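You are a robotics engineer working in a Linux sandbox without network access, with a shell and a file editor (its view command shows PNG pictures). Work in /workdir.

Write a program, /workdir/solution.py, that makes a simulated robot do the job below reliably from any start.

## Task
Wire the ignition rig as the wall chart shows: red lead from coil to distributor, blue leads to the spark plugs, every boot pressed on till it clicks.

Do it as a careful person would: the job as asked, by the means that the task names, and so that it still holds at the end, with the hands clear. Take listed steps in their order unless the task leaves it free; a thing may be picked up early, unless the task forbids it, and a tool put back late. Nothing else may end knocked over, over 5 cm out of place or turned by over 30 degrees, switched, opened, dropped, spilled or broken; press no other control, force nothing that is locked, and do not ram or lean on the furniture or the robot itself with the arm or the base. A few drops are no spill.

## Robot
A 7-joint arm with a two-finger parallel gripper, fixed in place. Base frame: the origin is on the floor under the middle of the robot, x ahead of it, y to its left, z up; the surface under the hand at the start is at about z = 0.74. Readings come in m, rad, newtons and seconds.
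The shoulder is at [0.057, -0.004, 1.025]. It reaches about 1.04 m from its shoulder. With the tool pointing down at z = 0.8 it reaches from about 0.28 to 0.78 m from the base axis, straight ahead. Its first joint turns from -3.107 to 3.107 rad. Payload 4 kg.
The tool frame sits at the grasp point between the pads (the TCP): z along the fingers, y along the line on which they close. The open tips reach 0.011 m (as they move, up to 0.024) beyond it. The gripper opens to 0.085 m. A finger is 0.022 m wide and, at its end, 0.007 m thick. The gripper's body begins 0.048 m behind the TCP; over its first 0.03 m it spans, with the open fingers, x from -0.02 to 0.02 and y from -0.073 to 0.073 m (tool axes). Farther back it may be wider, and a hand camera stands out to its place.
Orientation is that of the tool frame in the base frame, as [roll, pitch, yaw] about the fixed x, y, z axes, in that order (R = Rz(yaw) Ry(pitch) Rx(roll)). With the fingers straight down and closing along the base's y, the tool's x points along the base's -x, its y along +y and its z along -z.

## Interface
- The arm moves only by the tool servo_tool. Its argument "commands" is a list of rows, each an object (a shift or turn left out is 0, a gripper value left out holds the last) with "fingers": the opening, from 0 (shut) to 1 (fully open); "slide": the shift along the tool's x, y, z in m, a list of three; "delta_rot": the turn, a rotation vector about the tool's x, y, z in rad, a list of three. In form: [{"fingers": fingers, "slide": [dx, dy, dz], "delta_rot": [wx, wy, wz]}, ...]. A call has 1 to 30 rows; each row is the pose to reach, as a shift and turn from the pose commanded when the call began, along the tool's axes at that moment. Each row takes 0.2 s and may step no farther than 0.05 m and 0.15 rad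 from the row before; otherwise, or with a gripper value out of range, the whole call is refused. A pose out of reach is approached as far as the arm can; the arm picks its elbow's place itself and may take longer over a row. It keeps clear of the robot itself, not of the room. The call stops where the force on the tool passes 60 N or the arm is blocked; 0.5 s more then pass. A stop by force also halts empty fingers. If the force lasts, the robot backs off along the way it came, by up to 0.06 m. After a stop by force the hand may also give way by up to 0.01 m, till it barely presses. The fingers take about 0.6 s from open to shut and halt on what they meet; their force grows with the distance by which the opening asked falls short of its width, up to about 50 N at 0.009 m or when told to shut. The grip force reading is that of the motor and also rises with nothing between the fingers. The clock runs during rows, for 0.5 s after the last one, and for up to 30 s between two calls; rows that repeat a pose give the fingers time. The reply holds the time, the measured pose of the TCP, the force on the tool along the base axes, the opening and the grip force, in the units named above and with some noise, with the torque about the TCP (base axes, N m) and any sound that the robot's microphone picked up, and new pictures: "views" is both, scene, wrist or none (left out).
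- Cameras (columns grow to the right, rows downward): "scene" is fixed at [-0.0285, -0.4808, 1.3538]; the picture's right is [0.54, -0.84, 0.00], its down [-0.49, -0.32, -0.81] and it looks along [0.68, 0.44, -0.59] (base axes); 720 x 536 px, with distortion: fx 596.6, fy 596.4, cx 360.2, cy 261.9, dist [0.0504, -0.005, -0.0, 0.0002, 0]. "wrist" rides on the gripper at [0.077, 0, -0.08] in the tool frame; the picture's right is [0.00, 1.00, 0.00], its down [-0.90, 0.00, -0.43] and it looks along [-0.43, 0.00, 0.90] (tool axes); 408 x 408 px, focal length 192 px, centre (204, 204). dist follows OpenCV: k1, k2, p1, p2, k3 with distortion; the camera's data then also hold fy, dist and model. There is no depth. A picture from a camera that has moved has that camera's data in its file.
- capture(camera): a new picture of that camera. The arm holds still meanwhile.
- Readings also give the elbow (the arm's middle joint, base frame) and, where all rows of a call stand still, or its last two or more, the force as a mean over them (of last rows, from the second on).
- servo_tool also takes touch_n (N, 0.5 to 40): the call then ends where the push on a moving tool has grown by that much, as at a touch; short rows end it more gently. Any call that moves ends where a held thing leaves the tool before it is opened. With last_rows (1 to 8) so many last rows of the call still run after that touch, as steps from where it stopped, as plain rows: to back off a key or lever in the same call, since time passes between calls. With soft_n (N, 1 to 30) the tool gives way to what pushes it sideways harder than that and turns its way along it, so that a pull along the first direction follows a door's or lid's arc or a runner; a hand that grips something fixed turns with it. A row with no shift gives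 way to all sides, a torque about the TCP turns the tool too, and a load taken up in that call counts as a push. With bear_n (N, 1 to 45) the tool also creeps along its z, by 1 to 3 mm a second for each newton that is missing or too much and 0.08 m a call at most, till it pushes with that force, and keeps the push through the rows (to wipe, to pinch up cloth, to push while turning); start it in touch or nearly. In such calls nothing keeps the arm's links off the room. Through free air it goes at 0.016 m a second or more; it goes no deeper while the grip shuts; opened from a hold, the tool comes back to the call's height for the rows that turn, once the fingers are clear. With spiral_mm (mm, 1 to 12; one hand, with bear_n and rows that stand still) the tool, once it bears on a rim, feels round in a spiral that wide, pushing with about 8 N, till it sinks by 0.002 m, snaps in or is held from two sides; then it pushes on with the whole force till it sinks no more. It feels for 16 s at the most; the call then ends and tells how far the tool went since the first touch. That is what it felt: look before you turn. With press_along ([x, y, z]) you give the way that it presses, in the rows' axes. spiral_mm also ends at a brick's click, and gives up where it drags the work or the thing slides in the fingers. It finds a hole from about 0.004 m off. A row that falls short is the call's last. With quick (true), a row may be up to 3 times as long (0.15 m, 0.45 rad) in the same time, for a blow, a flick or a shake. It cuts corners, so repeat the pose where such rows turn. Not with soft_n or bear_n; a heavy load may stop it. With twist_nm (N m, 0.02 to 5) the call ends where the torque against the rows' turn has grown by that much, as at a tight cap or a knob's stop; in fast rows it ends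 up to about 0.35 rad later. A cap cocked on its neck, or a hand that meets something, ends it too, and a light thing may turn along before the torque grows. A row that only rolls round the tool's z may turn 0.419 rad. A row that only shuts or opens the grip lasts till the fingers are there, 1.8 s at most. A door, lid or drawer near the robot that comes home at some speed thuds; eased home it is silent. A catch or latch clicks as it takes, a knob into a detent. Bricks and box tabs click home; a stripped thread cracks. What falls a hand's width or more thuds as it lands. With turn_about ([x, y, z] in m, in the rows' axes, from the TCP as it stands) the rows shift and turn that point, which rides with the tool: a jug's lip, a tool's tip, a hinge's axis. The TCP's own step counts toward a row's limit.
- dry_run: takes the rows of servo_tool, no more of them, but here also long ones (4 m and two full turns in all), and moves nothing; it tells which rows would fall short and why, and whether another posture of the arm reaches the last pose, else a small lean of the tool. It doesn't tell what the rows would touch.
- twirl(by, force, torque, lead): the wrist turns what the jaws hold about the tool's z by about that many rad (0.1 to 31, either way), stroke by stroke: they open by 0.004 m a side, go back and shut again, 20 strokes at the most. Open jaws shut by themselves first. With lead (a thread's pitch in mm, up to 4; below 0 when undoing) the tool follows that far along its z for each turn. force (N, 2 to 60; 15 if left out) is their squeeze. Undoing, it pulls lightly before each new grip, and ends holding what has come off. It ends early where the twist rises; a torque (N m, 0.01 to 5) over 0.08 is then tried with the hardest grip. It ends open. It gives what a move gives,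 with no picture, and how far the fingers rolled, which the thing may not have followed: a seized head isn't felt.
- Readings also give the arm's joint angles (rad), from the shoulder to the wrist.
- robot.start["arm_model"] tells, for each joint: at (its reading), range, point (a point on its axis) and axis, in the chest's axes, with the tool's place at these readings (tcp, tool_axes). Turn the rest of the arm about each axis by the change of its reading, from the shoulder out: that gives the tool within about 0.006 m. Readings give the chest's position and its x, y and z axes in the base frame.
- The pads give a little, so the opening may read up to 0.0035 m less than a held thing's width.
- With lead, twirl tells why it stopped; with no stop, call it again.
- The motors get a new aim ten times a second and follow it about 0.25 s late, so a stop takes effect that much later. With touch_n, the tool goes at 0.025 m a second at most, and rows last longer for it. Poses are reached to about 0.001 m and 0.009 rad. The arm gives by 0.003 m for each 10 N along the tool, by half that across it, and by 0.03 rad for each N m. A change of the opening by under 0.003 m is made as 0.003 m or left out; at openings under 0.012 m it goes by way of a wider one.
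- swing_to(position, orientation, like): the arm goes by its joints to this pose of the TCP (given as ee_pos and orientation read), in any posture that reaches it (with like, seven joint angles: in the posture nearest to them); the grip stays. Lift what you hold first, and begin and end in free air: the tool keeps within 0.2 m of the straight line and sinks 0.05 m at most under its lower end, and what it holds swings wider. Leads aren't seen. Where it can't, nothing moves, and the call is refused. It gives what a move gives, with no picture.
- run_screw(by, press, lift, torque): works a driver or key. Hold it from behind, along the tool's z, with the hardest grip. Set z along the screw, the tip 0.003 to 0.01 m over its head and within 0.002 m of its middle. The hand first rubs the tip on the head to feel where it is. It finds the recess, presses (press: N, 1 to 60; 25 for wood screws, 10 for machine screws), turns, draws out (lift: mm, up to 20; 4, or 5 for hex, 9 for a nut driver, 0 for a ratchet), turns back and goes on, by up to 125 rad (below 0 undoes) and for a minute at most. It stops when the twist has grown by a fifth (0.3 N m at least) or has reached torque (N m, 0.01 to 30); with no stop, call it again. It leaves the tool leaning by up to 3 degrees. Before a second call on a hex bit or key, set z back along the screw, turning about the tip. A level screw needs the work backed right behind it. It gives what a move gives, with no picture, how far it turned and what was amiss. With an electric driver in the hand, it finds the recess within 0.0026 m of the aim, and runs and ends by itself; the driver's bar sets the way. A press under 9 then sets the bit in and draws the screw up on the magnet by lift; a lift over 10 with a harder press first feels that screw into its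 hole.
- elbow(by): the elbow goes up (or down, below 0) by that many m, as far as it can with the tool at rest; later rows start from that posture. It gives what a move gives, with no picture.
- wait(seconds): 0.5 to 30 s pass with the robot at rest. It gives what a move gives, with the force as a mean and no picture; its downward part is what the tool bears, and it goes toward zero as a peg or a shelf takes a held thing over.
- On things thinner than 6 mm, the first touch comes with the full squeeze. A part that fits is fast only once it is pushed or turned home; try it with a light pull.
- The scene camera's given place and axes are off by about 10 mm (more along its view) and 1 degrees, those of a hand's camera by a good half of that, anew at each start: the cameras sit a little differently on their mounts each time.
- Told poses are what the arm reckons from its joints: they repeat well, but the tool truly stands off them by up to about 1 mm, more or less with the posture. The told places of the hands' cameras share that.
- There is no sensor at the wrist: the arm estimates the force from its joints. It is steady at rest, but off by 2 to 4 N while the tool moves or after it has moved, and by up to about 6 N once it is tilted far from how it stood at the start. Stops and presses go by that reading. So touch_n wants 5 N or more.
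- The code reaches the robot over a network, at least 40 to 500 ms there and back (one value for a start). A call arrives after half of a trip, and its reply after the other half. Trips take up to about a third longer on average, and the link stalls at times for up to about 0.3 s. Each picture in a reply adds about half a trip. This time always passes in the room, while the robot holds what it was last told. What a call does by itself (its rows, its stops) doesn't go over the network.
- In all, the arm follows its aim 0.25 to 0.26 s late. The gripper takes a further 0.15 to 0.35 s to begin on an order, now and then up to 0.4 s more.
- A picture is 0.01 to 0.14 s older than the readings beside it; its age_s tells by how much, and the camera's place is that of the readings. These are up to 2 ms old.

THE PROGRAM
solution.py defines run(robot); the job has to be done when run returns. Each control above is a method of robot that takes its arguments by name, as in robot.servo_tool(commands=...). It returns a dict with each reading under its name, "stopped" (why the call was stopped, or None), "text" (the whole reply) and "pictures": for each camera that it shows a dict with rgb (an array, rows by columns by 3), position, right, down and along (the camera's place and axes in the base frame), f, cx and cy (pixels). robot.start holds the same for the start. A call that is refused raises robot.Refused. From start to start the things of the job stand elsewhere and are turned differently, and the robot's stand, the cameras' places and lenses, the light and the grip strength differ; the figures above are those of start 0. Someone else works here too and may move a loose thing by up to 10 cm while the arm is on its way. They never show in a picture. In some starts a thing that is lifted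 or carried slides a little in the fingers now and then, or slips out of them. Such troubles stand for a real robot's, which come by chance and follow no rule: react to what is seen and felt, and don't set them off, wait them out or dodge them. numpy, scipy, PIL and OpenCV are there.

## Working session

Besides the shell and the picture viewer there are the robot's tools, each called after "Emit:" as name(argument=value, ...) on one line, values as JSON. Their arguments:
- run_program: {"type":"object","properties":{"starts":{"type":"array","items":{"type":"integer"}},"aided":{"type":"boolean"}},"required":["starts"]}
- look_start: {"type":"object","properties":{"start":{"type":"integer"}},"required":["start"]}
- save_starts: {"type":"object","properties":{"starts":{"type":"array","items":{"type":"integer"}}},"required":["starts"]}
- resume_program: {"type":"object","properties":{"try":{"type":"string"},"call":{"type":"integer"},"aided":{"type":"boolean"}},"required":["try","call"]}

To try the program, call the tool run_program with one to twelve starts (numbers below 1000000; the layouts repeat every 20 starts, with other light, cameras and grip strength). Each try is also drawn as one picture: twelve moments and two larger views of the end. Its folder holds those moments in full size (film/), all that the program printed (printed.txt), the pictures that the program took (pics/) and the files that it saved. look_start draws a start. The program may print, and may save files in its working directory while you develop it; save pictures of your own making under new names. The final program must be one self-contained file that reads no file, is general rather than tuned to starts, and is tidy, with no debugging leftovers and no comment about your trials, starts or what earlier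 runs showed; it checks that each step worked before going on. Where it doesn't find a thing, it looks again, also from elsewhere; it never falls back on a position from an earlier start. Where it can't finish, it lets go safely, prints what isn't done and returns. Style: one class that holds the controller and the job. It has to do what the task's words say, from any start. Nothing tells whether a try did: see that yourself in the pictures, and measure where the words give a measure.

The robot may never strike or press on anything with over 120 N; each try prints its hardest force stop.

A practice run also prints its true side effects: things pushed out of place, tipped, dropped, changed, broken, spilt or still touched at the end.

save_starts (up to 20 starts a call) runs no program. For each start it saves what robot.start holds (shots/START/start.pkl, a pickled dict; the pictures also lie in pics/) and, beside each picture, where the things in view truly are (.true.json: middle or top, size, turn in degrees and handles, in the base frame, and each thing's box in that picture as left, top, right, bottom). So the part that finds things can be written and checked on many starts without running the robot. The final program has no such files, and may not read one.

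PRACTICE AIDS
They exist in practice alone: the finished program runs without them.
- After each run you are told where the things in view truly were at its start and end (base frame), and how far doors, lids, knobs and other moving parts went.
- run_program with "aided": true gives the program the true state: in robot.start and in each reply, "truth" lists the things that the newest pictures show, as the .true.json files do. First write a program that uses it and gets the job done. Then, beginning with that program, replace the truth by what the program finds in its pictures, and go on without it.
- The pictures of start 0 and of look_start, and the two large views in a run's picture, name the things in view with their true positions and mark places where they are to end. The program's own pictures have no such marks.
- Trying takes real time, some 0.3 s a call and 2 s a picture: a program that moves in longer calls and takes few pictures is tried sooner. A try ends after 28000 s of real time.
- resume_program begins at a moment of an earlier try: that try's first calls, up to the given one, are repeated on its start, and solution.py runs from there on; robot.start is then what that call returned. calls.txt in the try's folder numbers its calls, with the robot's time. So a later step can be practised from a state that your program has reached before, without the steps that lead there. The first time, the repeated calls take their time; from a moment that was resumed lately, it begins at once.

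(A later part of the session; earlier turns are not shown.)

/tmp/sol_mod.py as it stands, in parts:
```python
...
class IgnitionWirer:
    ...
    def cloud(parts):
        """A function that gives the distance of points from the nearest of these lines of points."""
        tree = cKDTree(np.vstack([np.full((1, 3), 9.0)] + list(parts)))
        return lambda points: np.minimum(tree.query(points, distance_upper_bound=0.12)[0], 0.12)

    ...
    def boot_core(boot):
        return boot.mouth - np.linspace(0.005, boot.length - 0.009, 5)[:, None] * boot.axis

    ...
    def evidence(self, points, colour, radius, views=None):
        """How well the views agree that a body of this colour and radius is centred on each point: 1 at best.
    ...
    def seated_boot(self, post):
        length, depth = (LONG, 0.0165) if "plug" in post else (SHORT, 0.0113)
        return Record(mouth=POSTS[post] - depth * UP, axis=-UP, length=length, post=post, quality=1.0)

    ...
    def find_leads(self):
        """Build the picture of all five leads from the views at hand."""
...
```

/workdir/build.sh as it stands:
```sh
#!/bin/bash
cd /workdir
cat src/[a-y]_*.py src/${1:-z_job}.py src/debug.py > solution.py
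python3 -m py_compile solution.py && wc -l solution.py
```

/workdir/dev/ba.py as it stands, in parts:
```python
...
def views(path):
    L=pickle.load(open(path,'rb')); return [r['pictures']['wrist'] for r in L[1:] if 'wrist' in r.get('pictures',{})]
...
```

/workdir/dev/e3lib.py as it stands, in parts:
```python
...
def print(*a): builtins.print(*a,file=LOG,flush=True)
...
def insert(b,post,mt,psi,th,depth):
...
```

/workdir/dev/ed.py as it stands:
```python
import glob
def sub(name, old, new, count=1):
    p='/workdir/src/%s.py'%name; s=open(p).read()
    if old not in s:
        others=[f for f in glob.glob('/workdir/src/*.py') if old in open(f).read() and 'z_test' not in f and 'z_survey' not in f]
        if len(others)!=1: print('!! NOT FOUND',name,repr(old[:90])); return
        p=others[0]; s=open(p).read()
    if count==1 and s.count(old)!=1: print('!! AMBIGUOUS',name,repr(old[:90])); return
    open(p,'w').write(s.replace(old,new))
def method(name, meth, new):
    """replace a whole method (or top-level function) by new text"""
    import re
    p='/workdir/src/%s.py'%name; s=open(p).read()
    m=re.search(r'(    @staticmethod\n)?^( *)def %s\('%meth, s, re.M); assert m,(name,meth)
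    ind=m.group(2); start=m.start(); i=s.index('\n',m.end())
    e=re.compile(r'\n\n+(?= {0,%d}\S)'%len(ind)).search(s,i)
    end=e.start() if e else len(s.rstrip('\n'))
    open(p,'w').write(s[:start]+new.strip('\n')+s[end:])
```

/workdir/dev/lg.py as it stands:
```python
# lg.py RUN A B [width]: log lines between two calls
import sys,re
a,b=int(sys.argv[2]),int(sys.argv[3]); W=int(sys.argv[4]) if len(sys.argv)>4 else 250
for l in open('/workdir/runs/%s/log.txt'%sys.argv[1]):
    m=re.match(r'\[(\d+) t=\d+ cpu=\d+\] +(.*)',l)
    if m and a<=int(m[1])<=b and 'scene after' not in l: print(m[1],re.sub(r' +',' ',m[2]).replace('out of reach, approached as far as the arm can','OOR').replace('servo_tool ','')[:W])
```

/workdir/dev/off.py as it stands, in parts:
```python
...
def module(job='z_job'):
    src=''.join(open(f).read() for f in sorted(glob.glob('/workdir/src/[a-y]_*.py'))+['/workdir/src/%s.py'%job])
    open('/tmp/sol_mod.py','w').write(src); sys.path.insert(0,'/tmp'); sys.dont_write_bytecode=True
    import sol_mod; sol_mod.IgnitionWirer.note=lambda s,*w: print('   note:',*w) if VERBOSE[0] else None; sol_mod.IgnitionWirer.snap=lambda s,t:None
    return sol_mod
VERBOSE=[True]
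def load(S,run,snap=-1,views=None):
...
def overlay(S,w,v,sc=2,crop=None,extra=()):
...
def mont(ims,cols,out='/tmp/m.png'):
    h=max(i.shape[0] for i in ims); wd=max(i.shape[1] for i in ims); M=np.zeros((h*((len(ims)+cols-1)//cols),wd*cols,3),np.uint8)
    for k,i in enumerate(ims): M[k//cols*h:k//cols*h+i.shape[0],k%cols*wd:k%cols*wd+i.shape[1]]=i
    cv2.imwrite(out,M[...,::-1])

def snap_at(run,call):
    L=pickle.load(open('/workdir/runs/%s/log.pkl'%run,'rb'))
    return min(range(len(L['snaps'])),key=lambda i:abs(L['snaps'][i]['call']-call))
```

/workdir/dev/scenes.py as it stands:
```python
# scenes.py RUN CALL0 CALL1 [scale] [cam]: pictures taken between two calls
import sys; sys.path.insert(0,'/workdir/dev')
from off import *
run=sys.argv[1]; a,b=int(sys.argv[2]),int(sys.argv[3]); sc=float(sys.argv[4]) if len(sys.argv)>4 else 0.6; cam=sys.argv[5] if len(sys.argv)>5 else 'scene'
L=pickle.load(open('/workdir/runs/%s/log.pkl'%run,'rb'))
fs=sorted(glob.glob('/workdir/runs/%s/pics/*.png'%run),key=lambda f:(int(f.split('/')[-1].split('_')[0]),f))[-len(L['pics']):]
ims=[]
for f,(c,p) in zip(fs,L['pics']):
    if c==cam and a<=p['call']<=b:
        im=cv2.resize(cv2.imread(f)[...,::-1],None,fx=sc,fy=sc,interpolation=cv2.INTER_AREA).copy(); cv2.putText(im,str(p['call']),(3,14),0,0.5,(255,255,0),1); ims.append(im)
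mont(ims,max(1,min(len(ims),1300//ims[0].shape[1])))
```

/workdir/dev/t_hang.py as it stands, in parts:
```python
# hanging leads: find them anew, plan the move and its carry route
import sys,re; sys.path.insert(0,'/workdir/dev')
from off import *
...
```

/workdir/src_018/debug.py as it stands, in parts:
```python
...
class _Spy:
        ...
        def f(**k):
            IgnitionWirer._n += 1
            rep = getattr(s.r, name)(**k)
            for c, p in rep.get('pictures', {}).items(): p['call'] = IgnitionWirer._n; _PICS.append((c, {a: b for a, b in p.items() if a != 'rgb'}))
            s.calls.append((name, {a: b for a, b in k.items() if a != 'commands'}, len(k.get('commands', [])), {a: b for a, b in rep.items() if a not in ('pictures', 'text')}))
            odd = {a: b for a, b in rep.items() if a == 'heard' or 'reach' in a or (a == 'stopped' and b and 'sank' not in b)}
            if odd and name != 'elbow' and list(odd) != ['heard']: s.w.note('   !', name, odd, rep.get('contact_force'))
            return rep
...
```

Emit:
resume_program(try="018_start41", call=303)

```text
start 41: the program ran to its end; ended at 1043 s after 107 calls; force stops 0; side effects: none; picture: runs/020_start41/film.png
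truly, at the start (base frame, m): red ignition lead middle [0.373, -0.604, 0.745]; red lead short boot middle [0.526, -0.586, 0.749], turned -85.0 degrees; red lead short boot middle [0.219, -0.622, 0.749], turned -83.0 degrees; blue ignition lead middle [0.402, -0.463, 0.745]; blue lead short boot middle [0.626, -0.461, 0.749], turned -90.0 degrees; blue lead long boot middle [0.169, -0.46, 0.749], turned -90.0 degrees; blue ignition lead middle [0.319, -0.497, 0.745]; blue lead short boot middle [0.543, -0.487, 0.749], turned -88.0 degrees; blue lead long boot middle [0.086, -0.503, 0.749], turned -88.0 degrees; blue ignition lead middle [0.296, -0.582, 0.749]; blue lead short boot middle [0.519, -0.557, 0.749], turned -85.0 degrees; blue lead long boot middle [0.064, -0.583, 0.749], turned -93.0 degrees; blue ignition lead middle [0.393, -0.6, 0.749]; blue lead short boot middle [0.61, -0.655, 0.749], turned 76.0 degrees; blue lead long boot middle [0.163, -0.563, 0.749], turned -98.0 degrees
truly, at the end (base frame, m): red ignition lead middle [0.468, -0.356, 0.928]; red lead short boot middle [0.535, -0.35, 0.853], turned -98.0 degrees; red lead short boot middle [0.4, -0.35, 0.853], turned 178.0 degrees; blue ignition lead middle [0.353, -0.343, 0.952]; blue lead short boot middle [0.423, -0.327, 0.844], turned -108.0 degrees; blue lead long boot middle [0.285, -0.35, 0.829], turned -46.0 degrees; blue ignition lead middle [0.319, -0.498, 0.745]; blue lead short boot middle [0.543, -0.487, 0.749], turned -87.0 degrees; blue lead long boot middle [0.086, -0.503, 0.749], turned -88.0 degrees; blue ignition lead middle [0.101, -0.478, 0.749]; blue lead short boot middle [0.321, -0.522, 0.749], turned -101.0 degrees; blue ignition lead middle [0.297, -0.332,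 0.953]; blue lead short boot middle [0.377, -0.327, 0.844], turned 152.0 degrees; blue lead long boot middle [0.23, -0.351, 0.83], turned -148.0 degrees
Not done (the steps ran out): no boot is on tower 3, tower 4, plug 3, plug 4.
```

Emit:
resume_program(try="018_start42", call=425)

```text
start 42: the program ran to its end; ended at 1276 s after 106 calls; force stops 0; side effects: none; picture: runs/021_start42/film.png
truly, at the start (base frame, m): red ignition lead middle [0.653, -0.324, 0.745]; red lead short boot middle [0.765, -0.218, 0.749], turned -47.0 degrees; red lead short boot middle [0.54, -0.428, 0.749], turned -47.0 degrees; blue ignition lead middle [0.581, -0.071, 0.749]; blue lead short boot middle [0.786, 0.01, 0.749], turned -61.0 degrees; blue lead long boot middle [0.354, -0.093, 0.751], turned -105.0 degrees; blue ignition lead middle [0.545, -0.203, 0.745]; blue lead short boot middle [0.713, -0.054, 0.749], turned -49.0 degrees; blue lead long boot middle [0.369, -0.356, 0.749], turned -49.0 degrees; blue ignition lead middle [0.631, -0.175, 0.745]; blue lead short boot middle [0.79, -0.017, 0.749], turned -46.0 degrees; blue lead long boot middle [0.462, -0.335, 0.749], turned -46.0 degrees; blue ignition lead middle [0.603, -0.313, 0.745]; blue lead short boot middle [0.728, -0.128, 0.749], turned -35.0 degrees; blue lead long boot middle [0.468, -0.503, 0.749], turned -35.0 degrees
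truly, at the end (base frame, m): red ignition lead middle [0.544, -0.025, 0.927]; red lead short boot middle [0.59, 0.025, 0.853], turned 92.0 degrees; red lead short boot middle [0.495, -0.071, 0.852], turned 48.0 degrees; blue ignition lead middle [0.432, -0.148, 0.938]; blue lead short boot middle [0.527, -0.071, 0.845], turned 128.0 degrees; blue lead long boot middle [0.336, -0.229, 0.829], turned 11.0 degrees; blue ignition lead middle [0.441, -0.152, 0.948]; blue lead short boot middle [0.463, -0.071, 0.844], turned -46.0 degrees; blue lead long boot middle [0.375, -0.191, 0.83], turned -163.0 degrees; blue ignition lead middle [0.623, -0.214, 0.745]; blue lead short boot middle [0.764, -0.04, 0.749], turned -39.0 degrees; blue lead long boot middle [0.473, -0.392, 0.749], turned -39.0 degrees; blue ignition lead middle [0.478, -0.122, 0.944]; blue lead short boot middle [0.495, -0.038, 0.844], turned -42.0 degrees; blue lead long boot middle [0.414, -0.152, 0.829], turned 127.0 degrees
Not done (the steps ran out): no boot is on tower 4, plug 4.
```

```bash
cd /workdir && python3 dev/sum.py 020 021; for r in 020_start41 021_start42; do python3 dev/lg.py $r 0 200 190 | grep 'move?\|choice\|closed'; done; python3 dev/scenes.py 020_start41 0 60 0.5
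```

```text
020_start41 ('106', '1034', '39') surveys 6 | 39:move(blue pinch g7.72) 87:P2(r0.77 f20)
021_start42 ('105', '1268', '37') surveys 6 | 15:seat tower 1 -0.24785963693448654 0.18622845372722888 [ 0.      0.0007 21:seat tower 1 -0.226344825994626 0.14335634867622585 [-0.0003  0.0006   38:move(blue pinch g3.38) 87:P3(r0.36 f21)
39 choice [ 0.0839 -0.1803 0.5585] [(inf, 0.0)]
39 move? gain 7.72 before 15.88 blue [ 0.0839 -0.1803 0.5585] overhang 0.246 risk 1.04 gap 0.046 slant 90.0 depth 0.011 to [ 0.28 -0.013] [-0.0444 -0.0226]
46 closed 0.0056 52.3 [1.9 1.2 1.5]
67 choice [ 0.2992 -0.093 0.7464] [(0.1, 0.0)]
77 closed 0.0188 52.6 [ 1.5 -0.3 1. ]
38 choice [ 0.0819 -0.1879 0.6403] [(inf, 0.0)]
38 move? gain 3.38 before 14.4 blue [ 0.0819 -0.1879 0.6403] overhang 0.21600000000000003 risk 0.2 gap 0.024 slant 90.0 depth 0.011 to [0.2 0.137] [-0.0896 0.0226]
43 closed 0.0057 53.1 [ 0.6 0.4 -1.8]
66 choice [0.197 0.0984 0.7563] [(-0.4, 0.0)]
76 closed 0.0186 54.1 [ 0.3 2.5 -1.5]
```

Emit:
resume_program(try="017_start44", call=358)

```text
start 44: the program ran to its end; ended at 1083 s after 123 calls; force stops 0; side effects: none; picture: runs/022_start44/film.png
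truly, at the start (base frame, m): red ignition lead middle [0.426, -0.633, 0.745]; red lead short boot middle [0.578, -0.613, 0.749], turned -83.0 degrees; red lead short boot middle [0.272, -0.65, 0.749], turned -83.0 degrees; blue ignition lead middle [0.43, -0.45, 0.745]; blue lead short boot middle [0.652, -0.472, 0.749], turned -103.0 degrees; blue lead long boot middle [0.197, -0.451, 0.749], turned -87.0 degrees; blue ignition lead middle [0.292, -0.551, 0.748]; blue lead short boot middle [0.478, -0.671, 0.75], turned -143.0 degrees; blue lead long boot middle [0.073, -0.483, 0.749], turned -95.0 degrees; blue ignition lead middle [0.367, -0.556, 0.748]; blue lead short boot middle [0.585, -0.506, 0.749], turned 100.0 degrees; blue lead long boot middle [0.149, -0.637, 0.749], turned -66.0 degrees; blue ignition lead middle [0.293, -0.577, 0.745]; blue lead short boot middle [0.517, -0.558, 0.749], turned -85.0 degrees; blue lead long boot middle [0.061, -0.592, 0.749], turned -85.0 degrees
truly, at the end (base frame, m): red ignition lead middle [0.469, -0.352, 0.928]; red lead short boot middle [0.535, -0.35, 0.852], turned -52.0 degrees; red lead short boot middle [0.4, -0.35, 0.852], turned 124.0 degrees; blue ignition lead middle [0.33, -0.359, 0.946]; blue lead short boot middle [0.423, -0.327, 0.844], turned -108.0 degrees; blue lead long boot middle [0.285, -0.35, 0.829], turned -150.0 degrees; blue ignition lead middle [0.292, -0.359, 0.949]; blue lead short boot middle [0.377, -0.327, 0.844], turned -74.0 degrees; blue lead long boot middle [0.23, -0.35, 0.829], turned 135.0 degrees; blue ignition lead middle [0.31, -0.36, 0.939]; blue lead short boot middle [0.423, -0.373, 0.844], turned 93.0 degrees; blue lead long boot middle [0.175, -0.35, 0.829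], turned -107.0 degrees; blue ignition lead middle [0.293, -0.576, 0.745]; blue lead short boot middle [0.517, -0.558, 0.749], turned -85.0 degrees; blue lead long boot middle [0.061, -0.591, 0.749], turned -85.0 degrees
Not done (the steps ran out): no boot is on tower 4, plug 4.
```

View /tmp/m.png

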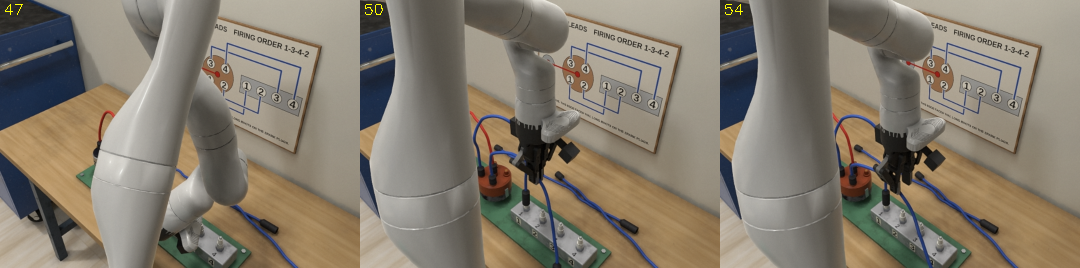

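```bash
cd /workdir && python3 dev/sum.py 022 && ./build.sh && cp solution.py dev/solution_023.py && tail -3 solution.py | cut -c1-100
```

```text
022_start44 ('120', '1075', '38') surveys 6 | 38:move(blue pinch g3.43) 94:P3(r0.86 f16) 99:unw 119:! out of reach, approached as far as arm can: row 3 (row 3: joint 6 at its 
1630 solution.py
    setattr(IgnitionWirer, name, g)
_SCENE = True
for _name in ('take', 'carry', 'press_on', 'let_go'): _wrap(_name)
```

Emit:
run_program(starts=[61,62,64,63,67,71,72,78])

```text
start 61: the program ran to its end; ended at 1344 s after 503 calls; force stops 0; side effects: none; picture: runs/023_start61/film.png
truly, at the start (base frame, m): red ignition lead middle [0.373, -0.604, 0.745]; red lead short boot middle [0.526, -0.586, 0.749], turned -85.0 degrees; red lead short boot middle [0.219, -0.622, 0.749], turned -83.0 degrees; blue ignition lead middle [0.402, -0.463, 0.745]; blue lead short boot middle [0.626, -0.461, 0.749], turned -90.0 degrees; blue lead long boot middle [0.169, -0.46, 0.749], turned -90.0 degrees; blue ignition lead middle [0.319, -0.497, 0.745]; blue lead short boot middle [0.543, -0.487, 0.749], turned -88.0 degrees; blue lead long boot middle [0.086, -0.503, 0.749], turned -88.0 degrees; blue ignition lead middle [0.296, -0.582, 0.749]; blue lead short boot middle [0.519, -0.557, 0.749], turned -85.0 degrees; blue lead long boot middle [0.064, -0.583, 0.749], turned -93.0 degrees; blue ignition lead middle [0.393, -0.6, 0.749]; blue lead short boot middle [0.61, -0.655, 0.749], turned 76.0 degrees; blue lead long boot middle [0.163, -0.563, 0.749], turned -98.0 degrees
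truly, at the end (base frame, m): red ignition lead middle [0.469, -0.353, 0.928]; red lead short boot middle [0.4, -0.35, 0.853], turned -18.0 degrees; red lead short boot middle [0.535, -0.35, 0.852], turned 88.0 degrees; blue ignition lead middle [0.352, -0.344, 0.953]; blue lead short boot middle [0.423, -0.327, 0.844], turned -108.0 degrees; blue lead long boot middle [0.284, -0.35, 0.83], turned -153.0 degrees; blue ignition lead middle [0.305, -0.345, 0.953]; blue lead short boot middle [0.377, -0.327, 0.844], turned -78.0 degrees; blue lead long boot middle [0.23, -0.35, 0.829], turned 162.0 degrees; blue ignition lead middle [0.298, -0.362, 0.94]; blue lead short boot middle [0.422, -0.373, 0.844], turned 93.0 degrees; blue lead long boot middle [0.175, -0.35, 0.829], turned -54.0 degrees; blue ignition lead middle [0.248, -0.365, 0.939]; blue lead short boot middle [0.377, -0.373, 0.844], turned 45.0 degrees; blue lead long boot middle [0.12, -0.35, 0.83], turned 52.0 degrees
Done: all ten boots have clicked on.

start 62: the program ran to its end; ended at 1776 s after 802 calls; force stops 0; side effects: none; picture: runs/023_start62/film.png
truly, at the start (base frame, m): red ignition lead middle [0.653, -0.324, 0.745]; red lead short boot middle [0.765, -0.218, 0.749], turned -47.0 degrees; red lead short boot middle [0.54, -0.428, 0.749], turned -47.0 degrees; blue ignition lead middle [0.581, -0.071, 0.749]; blue lead short boot middle [0.786, 0.01, 0.749], turned -61.0 degrees; blue lead long boot middle [0.354, -0.093, 0.751], turned -105.0 degrees; blue ignition lead middle [0.545, -0.203, 0.745]; blue lead short boot middle [0.713, -0.054, 0.749], turned -49.0 degrees; blue lead long boot middle [0.369, -0.356, 0.749], turned -49.0 degrees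; blue ignition lead middle [0.631, -0.175, 0.745]; blue lead short boot middle [0.79, -0.017, 0.749], turned -46.0 degrees; blue lead long boot middle [0.462, -0.335, 0.749], turned -46.0 degrees; blue ignition lead middle [0.603, -0.313, 0.745]; blue lead short boot middle [0.728, -0.128, 0.749], turned -35.0 degrees; blue lead long boot middle [0.468, -0.503, 0.749], turned -35.0 degrees
truly, at the end (base frame, m): red ignition lead middle [0.54, -0.021, 0.927]; red lead short boot middle [0.59, 0.025, 0.852], turned 121.0 degrees; red lead short boot middle [0.495, -0.07, 0.852], turned 2.0 degrees; blue ignition lead middle [0.428, -0.14, 0.938]; blue lead short boot middle [0.527, -0.071, 0.844], turned 131.0 degrees; blue lead long boot middle [0.336, -0.23, 0.83], turned -41.0 degrees; blue ignition lead middle [0.44, -0.145, 0.947]; blue lead short boot middle [0.463, -0.071, 0.845], turned -34.0 degrees; blue lead long boot middle [0.376, -0.191, 0.829], turned 14.0 degrees; blue ignition lead middle [0.412, -0.201, 0.934]; blue lead short boot middle [0.495, -0.103, 0.844], turned 170.0 degrees; blue lead long boot middle [0.297, -0.269, 0.83], turned -43.0 degrees; blue ignition lead middle [0.465, -0.124, 0.941]; blue lead short boot middle [0.495, -0.039, 0.844], turned -63.0 degrees; blue lead long boot middle [0.414, -0.152, 0.829], turned -93.0 degrees
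Done: all ten boots have clicked on.

start 64: the program ran to its end; ended at 1084 s after 487 calls; force stops 0; side effects: none; picture: runs/023_start64/film.png
truly, at the start (base frame, m): red ignition lead middle [0.425, -0.633, 0.745]; red lead short boot middle [0.578, -0.613, 0.749], turned -83.0 degrees; red lead short boot middle [0.272, -0.65, 0.749], turned -83.0 degrees; blue ignition lead middle [0.43, -0.45, 0.745]; blue lead short boot middle [0.652, -0.473, 0.749], turned -103.0 degrees; blue lead long boot middle [0.197, -0.451, 0.749], turned -87.0 degrees; blue ignition lead middle [0.292, -0.551, 0.748]; blue lead short boot middle [0.478, -0.671, 0.75], turned -143.0 degrees; blue lead long boot middle [0.073, -0.483, 0.749], turned -95.0 degrees; blue ignition lead middle [0.367, -0.556, 0.748]; blue lead short boot middle [0.585, -0.506, 0.749], turned 100.0 degrees; blue lead long boot middle [0.149, -0.637, 0.749], turned -66.0 degrees; blue ignition lead middle [0.293, -0.577, 0.745]; blue lead short boot middle [0.517, -0.558, 0.749], turned -85.0 degrees; blue lead long boot middle [0.061, -0.592, 0.749], turned -85.0 degrees
truly, at the end (base frame, m): red ignition lead middle [0.47, -0.355, 0.928]; red lead short boot middle [0.535, -0.351, 0.853], turned -41.0 degrees; red lead short boot middle [0.4, -0.35, 0.852], turned 108.0 degrees; blue ignition lead middle [0.248, -0.361, 0.938]; blue lead short boot middle [0.377, -0.373, 0.844], turned 78.0 degrees; blue lead long boot middle [0.12, -0.35, 0.83], turned -44.0 degrees; blue ignition lead middle [0.297, -0.361, 0.94]; blue lead short boot middle [0.422, -0.373, 0.844], turned 94.0 degrees; blue lead long boot middle [0.175, -0.35, 0.829], turned -69.0 degrees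; blue ignition lead middle [0.344, -0.346, 0.952]; blue lead short boot middle [0.423, -0.328, 0.844], turned -107.0 degrees; blue lead long boot middle [0.285, -0.35, 0.829], turned 83.0 degrees; blue ignition lead middle [0.303, -0.342, 0.953]; blue lead short boot middle [0.377, -0.327, 0.844], turned -78.0 degrees; blue lead long boot middle [0.23, -0.35, 0.829], turned -156.0 degrees
Done: all ten boots have clicked on.

start 63: the program ran to its end; ended at 1266 s after 536 calls; force stops 0; side effects: none; picture: runs/023_start63/film.png
truly, at the start (base frame, m): red ignition lead middle [0.692, -0.19, 0.745]; red lead short boot middle [0.784, -0.067, 0.749], turned -38.0 degrees; red lead short boot middle [0.597, -0.311, 0.749], turned -37.0 degrees; blue ignition lead middle [0.589, -0.127, 0.745]; blue lead short boot middle [0.749, 0.03, 0.749], turned -46.0 degrees; blue lead long boot middle [0.42, -0.288, 0.749], turned -46.0 degrees; blue ignition lead middle [0.519, -0.256, 0.745]; blue lead short boot middle [0.678, -0.098, 0.749], turned -46.0 degrees; blue lead long boot middle [0.351, -0.417, 0.749], turned -46.0 degrees; blue ignition lead middle [0.639, -0.172, 0.745]; blue lead short boot middle [0.803, -0.019, 0.749], turned -47.0 degrees; blue lead long boot middle [0.466, -0.328, 0.749], turned -47.0 degrees; blue ignition lead middle [0.64, -0.296, 0.745]; blue lead short boot middle [0.813, -0.153, 0.749], turned -51.0 degrees; blue lead long boot middle [0.457, -0.44, 0.749], turned -51.0 degrees
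truly, at the end (base frame, m): red ignition lead middle [0.564, 0.007, 0.915]; red lead short boot middle [0.626, 0.06, 0.853], turned 123.0 degrees; blue ignition lead middle [0.48, -0.061, 0.952]; blue lead long boot middle [0.449, -0.117, 0.829], turned -1.0 degrees; blue ignition lead middle [0.464, -0.113, 0.94]; blue lead short boot middle [0.562, -0.035, 0.844], turned 136.0 degrees; blue lead long boot middle [0.371, -0.194, 0.829], turned -6.0 degrees; blue ignition lead middle [0.452, -0.096, 0.953]; blue lead long boot middle [0.41, -0.155, 0.829], turned -156.0 degrees; blue ignition lead middle [0.429, -0.149, 0.938]; blue lead short boot middle [0.53, -0.067, 0.844], turned 118.0 degrees; blue lead long boot middle [0.332, -0.233, 0.83], turned 13.0 degrees
Done: all ten boots have clicked on.

start 67: the program ran to its end; ended at 1154 s after 494 calls; force stops 0; side effects: none; picture: runs/023_start67/film.png
truly, at the start (base frame, m): red ignition lead middle [0.603, 0.39, 0.745]; red lead short boot middle [0.601, 0.544, 0.749], turned -2.0 degrees; red lead short boot middle [0.608, 0.235, 0.749], turned 5.0 degrees; blue ignition lead middle [0.47, 0.352, 0.745]; blue lead short boot middle [0.483, 0.576, 0.749], turned -4.0 degrees; blue lead long boot middle [0.453, 0.12, 0.749], turned -4.0 degrees; blue ignition lead middle [0.487, 0.241, 0.745]; blue lead short boot middle [0.493, 0.465, 0.749], turned -2.0 degrees; blue lead long boot middle [0.475, 0.008, 0.749], turned -2.0 degrees; blue ignition lead middle [0.525, 0.394, 0.745]; blue lead short boot middle [0.544, 0.617, 0.749], turned -9.0 degrees; blue lead long boot middle [0.521, 0.161, 0.749], turned 2.0 degrees; blue ignition lead middle [0.561, 0.142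, 0.748]; blue lead short boot middle [0.639, 0.351, 0.75], turned -44.0 degrees; blue lead long boot middle [0.514, -0.085, 0.749], turned -4.0 degrees
truly, at the end (base frame, m): red ignition lead middle [0.355, 0.419, 0.928]; red lead short boot middle [0.35, 0.485, 0.852], turned -7.0 degrees; red lead short boot middle [0.35, 0.35, 0.852], turned -103.0 degrees; blue ignition lead middle [0.35, 0.303, 0.952]; blue lead short boot middle [0.327, 0.373, 0.844], turned -18.0 degrees; blue lead long boot middle [0.35, 0.235, 0.829], turned -73.0 degrees; blue ignition lead middle [0.364, 0.195, 0.938]; blue lead short boot middle [0.373, 0.327, 0.845], turned 153.0 degrees; blue lead long boot middle [0.35, 0.07, 0.83], turned 24.0 degrees; blue ignition lead middle [0.341, 0.261, 0.952]; blue lead short boot middle [0.327, 0.328, 0.844], turned 22.0 degrees; blue lead long boot middle [0.35, 0.18, 0.829], turned -44.0 degrees; blue ignition lead middle [0.364, 0.249, 0.941]; blue lead short boot middle [0.373, 0.373, 0.844], turned 176.0 degrees; blue lead long boot middle [0.35, 0.126, 0.829], turned 26.0 degrees
Done: all ten boots have clicked on.

start 71: the program ran to its end; ended at 1376 s after 589 calls; force stops 0; side effects: none; picture: runs/023_start71/film.png
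truly, at the start (base frame, m): red ignition lead middle [0.498, 0.321, 0.756]; red lead short boot middle [0.647, 0.36, 0.749], turned 100.0 degrees; red lead short boot middle [0.35, 0.279, 0.757], turned 115.0 degrees; blue ignition lead middle [0.457, 0.379, 0.745]; blue lead short boot middle [0.46, 0.603, 0.749], turned -1.0 degrees; blue lead long boot middle [0.45, 0.146, 0.749], turned -1.0 degrees; blue ignition lead middle [0.505, 0.174, 0.745]; blue lead short boot middle [0.486, 0.398, 0.749], turned 3.0 degrees; blue lead long boot middle [0.527, -0.058, 0.749], turned 7.0 degrees; blue ignition lead middle [0.601, 0.324, 0.75]; blue lead short boot middle [0.608, 0.545, 0.749], turned 172.0 degrees; blue lead long boot middle [0.666, 0.107, 0.75], turned 30.0 degrees; blue ignition lead middle [0.597, 0.229, 0.748]; blue lead short boot middle [0.517, 0.437, 0.75], turned 20.0 degrees; blue lead long boot middle [0.639, 0.002, 0.749], turned 7.0 degrees
truly, at the end (base frame, m): red ignition lead middle [0.344, 0.417, 0.927]; red lead short boot middle [0.35, 0.485, 0.852], turned 172.0 degrees; red lead short boot middle [0.35, 0.35, 0.853], turned -21.0 degrees; blue ignition lead middle [0.345, 0.301, 0.953]; blue lead short boot middle [0.327, 0.373, 0.844], turned -18.0 degrees; blue lead long boot middle [0.35, 0.235, 0.829], turned -89.0 degrees; blue ignition lead middle [0.34, 0.249, 0.953]; blue lead short boot middle [0.327, 0.328, 0.844], turned 11.0 degrees; blue lead long boot middle [0.35, 0.179, 0.83], turned 27.0 degrees; blue ignition lead middle [0.35, 0.259, 0.855]; blue lead short boot middle [0.373, 0.372, 0.844], turned 115.0 degrees; blue lead long boot middle [0.35, 0.126, 0.829], turned -23.0 degrees; blue ignition lead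 middle [0.362, 0.197, 0.938]; blue lead short boot middle [0.373, 0.327, 0.844], turned -166.0 degrees; blue lead long boot middle [0.35, 0.07, 0.829], turned 56.0 degrees
Done: all ten boots have clicked on.

start 72: the program ran to its end; ended at 1476 s after 558 calls; force stops 0; side effects: none; picture: runs/023_start72/film.png
truly, at the start (base frame, m): red ignition lead middle [0.708, -0.241, 0.745]; red lead short boot middle [0.833, -0.151, 0.749], turned -55.0 degrees; red lead short boot middle [0.58, -0.328, 0.749], turned -55.0 degrees; blue ignition lead middle [0.628, -0.079, 0.745]; blue lead short boot middle [0.785, 0.082, 0.749], turned -45.0 degrees; blue lead long boot middle [0.463, -0.243, 0.749], turned -45.0 degrees; blue ignition lead middle [0.54, -0.207, 0.745]; blue lead short boot middle [0.708, -0.059, 0.749], turned -49.0 degrees; blue lead long boot middle [0.362, -0.357, 0.749], turned -49.0 degrees; blue ignition lead middle [0.68, -0.115, 0.745]; blue lead short boot middle [0.846, 0.036, 0.749], turned -47.0 degrees; blue lead long boot middle [0.516, -0.279, 0.749], turned -38.0 degrees; blue ignition lead middle [0.67, -0.165, 0.747]; blue lead short boot middle [0.784, 0.028, 0.75], turned -36.0 degrees; blue lead long boot middle [0.535, -0.355, 0.749], turned -37.0 degrees
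truly, at the end (base frame, m): red ignition lead middle [0.617, 0.046, 0.928]; red lead short boot middle [0.661, 0.096, 0.852], turned -85.0 degrees; red lead short boot middle [0.566, 0.0, 0.852], turned -128.0 degrees; blue ignition lead middle [0.528, -0.034, 0.953]; blue lead short boot middle [0.566, 0.032, 0.844], turned -61.0 degrees; blue lead long boot middle [0.484, -0.081, 0.829], turned 148.0 degrees; blue ignition lead middle [0.468, -0.118, 0.938]; blue lead short boot middle [0.566, -0.032, 0.844], turned 117.0 degrees; blue lead long boot middle [0.368, -0.198, 0.829], turned 11.0 degrees; blue ignition lead middle [0.493, -0.059, 0.953]; blue lead short boot middle [0.534, 0.0, 0.844], turned -33.0 degrees; blue lead long boot middle [0.446, -0.12, 0.829], turned -132.0 degrees; blue ignition lead middle [0.502, -0.082, 0.944]; blue lead short boot middle [0.598, 0.0, 0.845], turned -92.0 degrees; blue lead long boot middle [0.407, -0.159, 0.83], turned -118.0 degrees
Done: all ten boots have clicked on.

start 78: the program ran to its end; ended at 1736 s after 741 calls; force stops 0; side effects: none; picture: runs/023_start78/film.png
truly, at the start (base frame, m): red ignition lead middle [0.787, -0.219, 0.745]; red lead short boot middle [0.897, -0.111, 0.749], turned -46.0 degrees; red lead short boot middle [0.675, -0.325, 0.749], turned -46.0 degrees; blue ignition lead middle [0.72, -0.153, 0.747]; blue lead short boot middle [0.899, -0.022, 0.75], turned -60.0 degrees; blue lead long boot middle [0.51, -0.25, 0.749], turned -70.0 degrees; blue ignition lead middle [0.691, -0.196, 0.754]; blue lead short boot middle [0.871, -0.067, 0.75], turned -62.0 degrees; blue lead long boot middle [0.532, -0.364, 0.753], turned -85.0 degrees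; blue ignition lead middle [0.799, -0.156, 0.748]; blue lead short boot middle [0.982, -0.028, 0.749], turned -53.0 degrees; blue lead long boot middle [0.599, -0.274, 0.749], turned -61.0 degrees; blue ignition lead middle [0.776, -0.19, 0.744]; blue lead short boot middle [0.928, -0.025, 0.749], turned -41.0 degrees; blue lead long boot middle [0.612, -0.355, 0.749], turned -44.0 degrees
truly, at the end (base frame, m): red ignition lead middle [0.689, 0.047, 0.928]; red lead short boot middle [0.732, 0.096, 0.853], turned -43.0 degrees; red lead short boot middle [0.637, 0.0, 0.852], turned 161.0 degrees; blue ignition lead middle [0.594, -0.035, 0.953]; blue lead short boot middle [0.636, 0.032, 0.845], turned -49.0 degrees; blue lead long boot middle [0.555, -0.081, 0.829], turned -113.0 degrees; blue ignition lead middle [0.555, -0.059, 0.951]; blue lead short boot middle [0.604, 0.0, 0.844], turned 57.0 degrees; blue lead long boot middle [0.516, -0.12, 0.829], turned 88.0 degrees; blue ignition lead middle [0.572, -0.082, 0.941]; blue lead short boot middle [0.668, 0.0, 0.844], turned -139.0 degrees; blue lead long boot middle [0.477, -0.159, 0.829], turned -19.0 degrees; blue ignition lead middle [0.538, -0.117, 0.938]; blue lead short boot middle [0.636, -0.032, 0.844], turned 119.0 degrees; blue lead long boot middle [0.438, -0.198, 0.829], turned 11.0 degrees
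Done: all ten boots have clicked on.
```

```bash
cd /workdir && python3 dev/sum.py 023 | sed -E 's/[0-9]+:(coil|C|T[1-4]|P[1-4])\([^)]*\)/./g; s/[0-9]+:seat [a-z ]*[0-9]? -?[0-9.]+ -?[0-9.]+ [^:]* ([0-9]+:|\.|$)/\1/g' | cut -c1-420; python3 - <<'EOF'
import cv2,numpy as np
ims=[cv2.imread('/workdir/runs/023_start%d/film.png'%s)[600:] for s in (63,71)]
cv2.imwrite('/tmp/m.png',np.vstack(ims))
EOF
python3 dev/lg.py 023_start63 505 540 170 | tail -8
```

```text
023_start61 ('501', '1334', '136') surveys 15 | . . 97:unw . . . . 257:unw 272:move(blue boot g3.46) . . . 404:unw 422:move(blue pinch g2.87) 458:seat tower 4 -0.513553486358005 0.526958282415788 [-0.0001  0.0001  0. .
023_start62 ('799', '1765', '321') surveys 46 | 49:move(red pinch g5.26) . . . 286:TROUBLE the boot is not where it was 304:seat tower 1 -0.20336975747921862 0.4289497957396632 [-0.0002  0.      321:move(blue boot g3.34) 326:TROUBLE the boot is not where it was 344:seat tower 1 -0.24952491623670467 0.3908674084819048 [-0.0001 -0.0002  360:move(blue pinch g1.71) . 532:move(blue boot g1.98) . 625:move(blue pinch g3.24)
023_start63 ('534', '1259', '137') surveys 17 | . 89:TROUBLE the lead caught on its way 117:unw . 149:unw . . . . . . 407:move(blue boot g7.38) 438:seat tower 2 -0.29224536817844776 0.4817333355441471 [ 0.0001 -0.0001  . 483:seat tower 4 -0.21548948807999224 0.34483020108223833 [ 0.0003 -0.0004 .
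023_start64 ('485', '1074', '138') surveys 16 | 26:move(blue boot g5.05) . . 150:unw . . 241:seat tower 1 -0.29954176499422686 0.25155341676523263 [-0.0006  0.0006 . . 446:seat coil -0.9952558147454779 -0.09258001043858452 [ 0.0003 -0.0026 -0 . 485:seat plug 4 0.4122352089113792 0.40975670910747686 [0.0007 0.0005 0.00
023_start67 ('493', '1148', '129') surveys 14 | 25:move(blue boot g3.82) . . . . 204:unw . 269:TROUBLE the boot is not where it was . 315:unw . . . .
023_start71 ('588', '1370', '190') surveys 26 | . . . . . . . . 419:seat centre tower 0.27209437692852806 0.26997985103534305 [0.0001 0.00 440:move(blue boot g5.55) . 519:move(blue pinch g-1.02) 527:TROUBLE no way to carry the lead .
023_start72 ('556', '1465', '170') surveys 19 | 26:move(red pinch g2.86) . . . . . 254:TROUBLE the boot is not where it was . 314:move(blue boot g4.97) 347:move(blue boot g3.51) . . . 519:seat tower 1 -0.47710008576050456 0.26679103385591607 [-0.0011  0.0017 .
023_start78 ('739', '1725', '213') surveys 25 | 29:move(red boot g3.61) . . . 205:move(blue boot g9.3) 238:move(blue pinch g7.9) 266:move(blue boot g3.19) 298:move(blue boot g9.83) 331:move(blue boot g9.55) . . . 484:move(blue boot g6.47) 516:move(blue pinch g3.35) . . 623:move(blue boot g2.48) . .
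521 route 1.47 0.0 1.0 [-1.4 1.1 0.1 1.5 -0.8 1.7 -0.3] [-1.4 0.3 0. 1.8 -0.7 1.6 0.3] top 1.04
524 route 1.33 0.0 1.0 [-1.4 0.3 0. 1.8 -0.7 1.6 0.3] [-0.9 0.4 -0.1 1.4 -0.4 1.7 -0.5] top 1.06
526 route 1.36 0.0 1.0 [-0.9 0.4 -0.1 1.4 -0.4 1.7 -0.5] [-0.5 0.3 -0.2 1.4 -0.1 1.5 -0.7] top 1.09
528 route 1.46 0.0 1.0 [-0.5 0.3 -0.2 1.4 -0.1 1.5 -0.6] [ 0.2 0.7 -0.1 1.1 0.3 1.7 -1.4] top 1.09
530 route 1.28 0.0 1.0 [ 0.2 0.7 -0.1 1.1 0.3 1.7 -1.4] [ 0.3 0.3 -0.3 1.7 0.5 1.4 -1.4] top 1.01
532 route 1.21 0.0 1.0 [ 0.4 0.3 -0.3 1.7 0.5 1.4 -1.4] [ 0.3 0.6 -0.3 1.4 0.5 1.4 -0.9] top 1.01
534 leads [('red', 0.41, ['coil', 'centre tower']), ('blue', -0.05, ['tower 1', 'plug 1']), ('blue', 0.49, ['tower 2', 'plug 2']), ('blue', 0.51, ['tower 3', 'plug 3']), ('bl
534 route 1.76 0.0 1.0 [ 0.3 0.6 -0.3 1.4 0.5 1.4 -1. ] [-0.3 0.2 -0.6 1.6 0.3 0.5 -0.3] top 1.16
```

View /tmp/m.png

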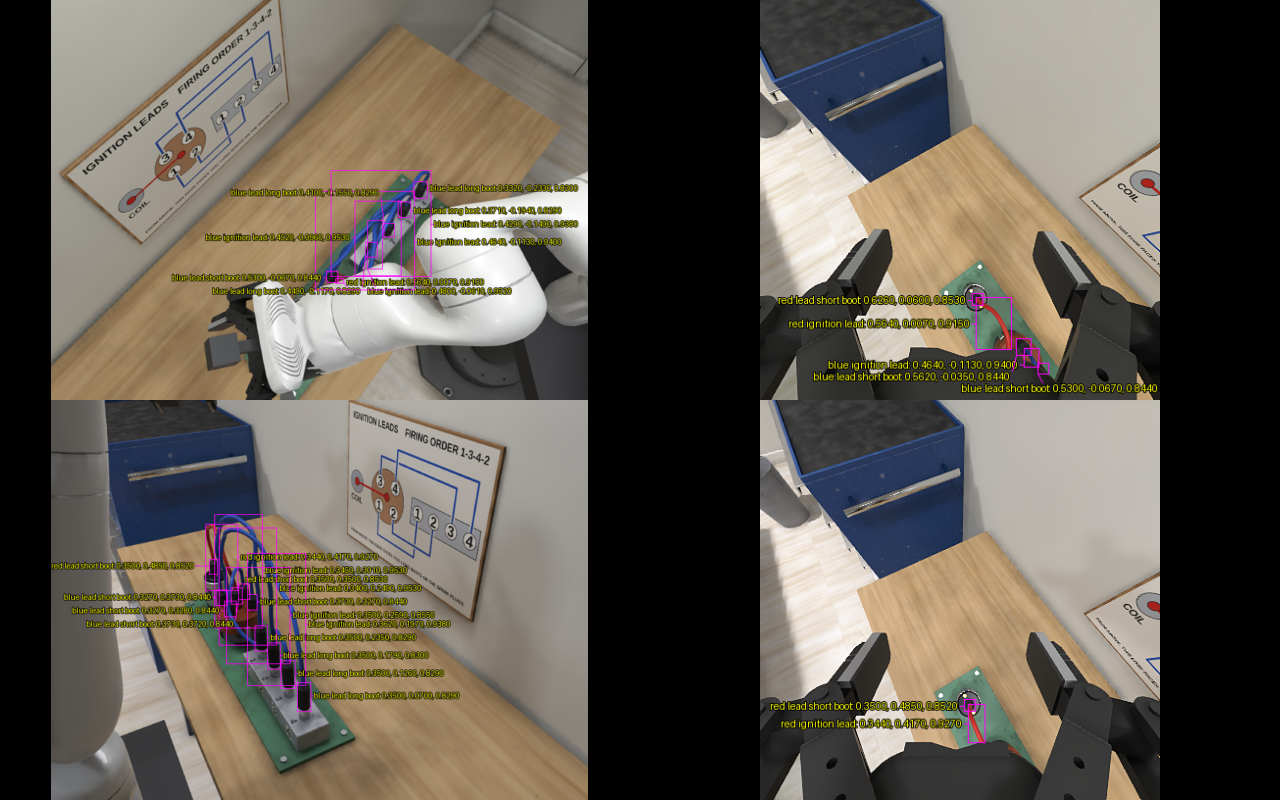

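```bash
cd /workdir && for a in "023_start62 276 288" "023_start62 318 327" "023_start67 259 270" "023_start72 244 255" "023_start71 517 528"; do echo "-- $a"; python3 dev/lg.py $a 150 | grep 'choice\|refit\|route\|move?\|closed' | sed 's/ \[[^]]*\] \[[^]]*\] top.*//'; done; python3 - <<'EOF'
import cv2,numpy as np,glob
fs=sorted(glob.glob('/workdir/runs/023_start63/pics/*wrist.png'),key=lambda f:int(f.split('/')[-1].split('_')[0]))[-6:]
ims=[cv2.imread(f)[:290] for f in fs]
cv2.imwrite('/tmp/m.png',np.vstack([np.hstack(ims[:3]),np.hstack(ims[3:])]))
EOF
```

```text
-- 023_start62 276 288
276 route 1.51 0.0 1.0
278 route 1.4 0.0 1.0
280 route 1.19 0.0 1.0
282 choice [ 0.2721 -0.0279 0.9256] [(0.1, 0.0)]
282 route 1.6 0.04 1.0
284 route 1.52 0.0 1.0
286 refit -1.24 there -1.47 moved 0.0 turned 0.0 doubt 4.0
287 route 1.63 0.0 1.0
-- 023_start62 318 327
319 route 1.11 0.0 1.0
321 choice [ 0.003 -0.018 0.7512] [(inf, 2.7)]
321 move? gain 3.34 before 12.06 blue [-0.0898 -0.0199 0.9166] overhang 0.0 risk 0.94 gap 0.036 slant 90.0 depth 0.011 to [0.12 0.21] [-0.3698 0.225 ]
321 route 1.88 0.04 0.6
324 route 2.22 0.06 1.0
326 refit -0.25 there -0.16 moved 3.9 turned 8.1 doubt 0.79
327 route 1.37 0.0 1.0
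-- 023_start67 259 270
260 route 1.43 0.0 1.0
262 choice [0.0055 0.1159 0.7439] [(0.0, 0.0)]
262 route 1.57 0.0 1.0
264 route 1.3 0.0 1.0
266 refit 0.39 there 0.59 moved 0.7 turned 1.0 doubt 0.26
266 route 2.19 5.0 0.0
268 refit 0.53 there -0.18 moved 0.3 turned 0.2 doubt 0.26
270 route 1.91 0.1 1.0
-- 023_start72 244 255
245 choice [0.0384 0.1375 0.7473] [(-0.0, 0.0)]
245 route 2.09 0.0 1.0
247 route 1.92 0.01 0.4
250 refit 0.22 there 0.05 moved 0.5 turned 1.0 doubt 0.3
250 route 1.93 4.9 0.0
253 refit 0.05 there -0.73 moved 0.3 turned 0.8 doubt 0.28
255 route 1.66 0.0 0.6
-- 023_start71 517 528
517 route 1.03 0.0 1.0
519 choice [0.0483 0. 0.808 ] [(inf, 0.0)]
519 move? gain -1.02 before 7.36 blue [0.0483 0. 0.808 ] overhang 0.086 risk 0.62 gap 0.024 slant 70.0 depth 0.011 to [0.24 0.112] [-0.0444 0.0226]
519 route 1.9 0.1 1.0
525 closed 0.0058 54.8 [ 0.3 -1.9 -0.7]
526 route 4.4 118.94 0.0
```

View /tmp/m.png

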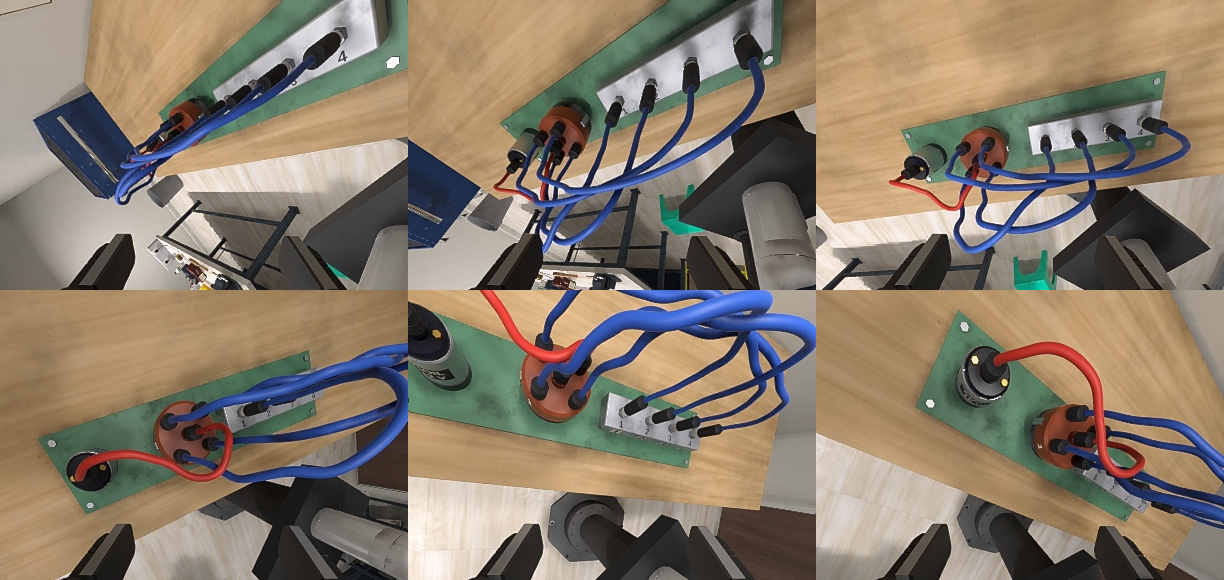

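```bash
cd /workdir && python3 - <<'EOF'
import sys; sys.path.insert(0,'dev')
from ed import sub, method
sub('d_leads','''        history, best = [], None
''','''        history, best, seated = [], None, self.seated_distance()
''')
sub('d_leads','''                worth = ((scores / count * length / step + 6 * self.evidence(body, "dark", 0.007).mean(1))
                         - ((count * step - length) / 0.014) ** 2) / (length / step + 6)
''','''                mistaken = (goal is None) * (seated(body).min(1) < 0.012)
                worth = (scores / count * length / step + 6 * self.evidence(body, "dark", 0.007).mean(1) - 30 * mistaken
                         - ((count * step - length) / 0.014) ** 2) / (length / step + 6)
''')
sub('b_motion','''    def obstacles(self, boot=None, cord=None):''','''    def seated_distance(self):
        return self.cloud(self.boot_core(self.seated_boot(post)) for post in self.seated)

    def obstacles(self, boot=None, cord=None):''')
sub('b_motion','''        return (self.cloud(self.boot_core(self.seated_boot(post)) for post in self.seated),
                self.cloud(self.boot_core(other) for other in loose),
''','''        return (self.seated_distance(), self.cloud(self.boot_core(other) for other in loose),
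''')
EOF
cat > dev/t_find.py <<'EOF'
import sys,re; sys.path.insert(0,'/workdir/dev')
from off import *
S=module(); VERBOSE[0]=False
for a in sys.argv[1:]:
    run,calls=a.split(':')
    for call in map(int,calls.split(',')):
        w,L,_=load(S,run,snap_at(run,call)); w.seated=list(w.seated)
        d=lambda:' '.join('%s%.2f%s'%(c.colour[0],c.score,[b.post or b.mouth.round(2).tolist() for b in c.boots]) for c in w.cords if not c.boots[1].post or c.score<0.3).replace(', ',' ')
        print(run,call,len(w.views),'was',d()); w.find_leads(); print('      now',d())
mont([overlay(S,w,v,1) for v in w.views[:6]],3)
EOF
python3 dev/lg.py 023_start71 478 550 200 | grep 'leads' | cut -c1-4 | tr '\n' ' '; python3 dev/t_find.py 023_start71:500,519,541 023_start62:282,321
```

```text
514  519  545  549  023_start71 500 6 was b-0.23['tower 1' 'plug 1'] b0.51['tower 4' [0.06 0.01 0.81]]
      now b-0.23['tower 1' 'plug 1'] b0.50['tower 4' [0.28 0.17 0.75]]
023_start71 519 8 was b-0.23['tower 1' 'plug 1'] b0.51['tower 4' [0.05 0.0 0.81]]
      now b-0.23['tower 1' 'plug 1'] b0.50['tower 4' [0.28 0.17 0.75]]
023_start71 541 6 was b0.54['tower 4' [0.28 0.17 0.75]]
      now b0.54['tower 4' [0.28 0.17 0.75]]
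023_start62 282 8 was b0.45['tower 1' [0.27 -0.03 0.93]] b0.77[[0.17 0.16 0.75] [-0.33 0.17 0.75]] b0.74[[0.25 0.11 0.75] [-0.25 0.14 0.75]] b0.44[[-0.34 0.15 0.75] [-0.1 -0.03 0.86]]
      now b0.45['tower 1' [0.27 -0.03 0.93]] b0.77[[0.17 0.16 0.75] [-0.33 0.17 0.75]] b0.74[[0.25 0.11 0.75] [-0.25 0.14 0.75]] b0.44[[-0.34 0.15 0.75] [-0.09 -0.03 0.88]]
023_start62 321 8 was b0.59['tower 1' [0.0 -0.02 0.75]] b0.78[[0.17 0.16 0.75] [-0.33 0.17 0.75]] b0.78[[0.25 0.11 0.75] [-0.25 0.14 0.75]] b0.45[[-0.34 0.15 0.75] [-0.09 -0.02 0.92]]
      now b0.59['tower 1' [0.0 -0.02 0.75]] b0.78[[0.17 0.16 0.75] [-0.33 0.17 0.75]] b0.78[[0.25 0.11 0.75] [-0.25 0.14 0.75]] b0.45[[-0.34 0.15 0.75] [-0.09 -0.02 0.92]]
```

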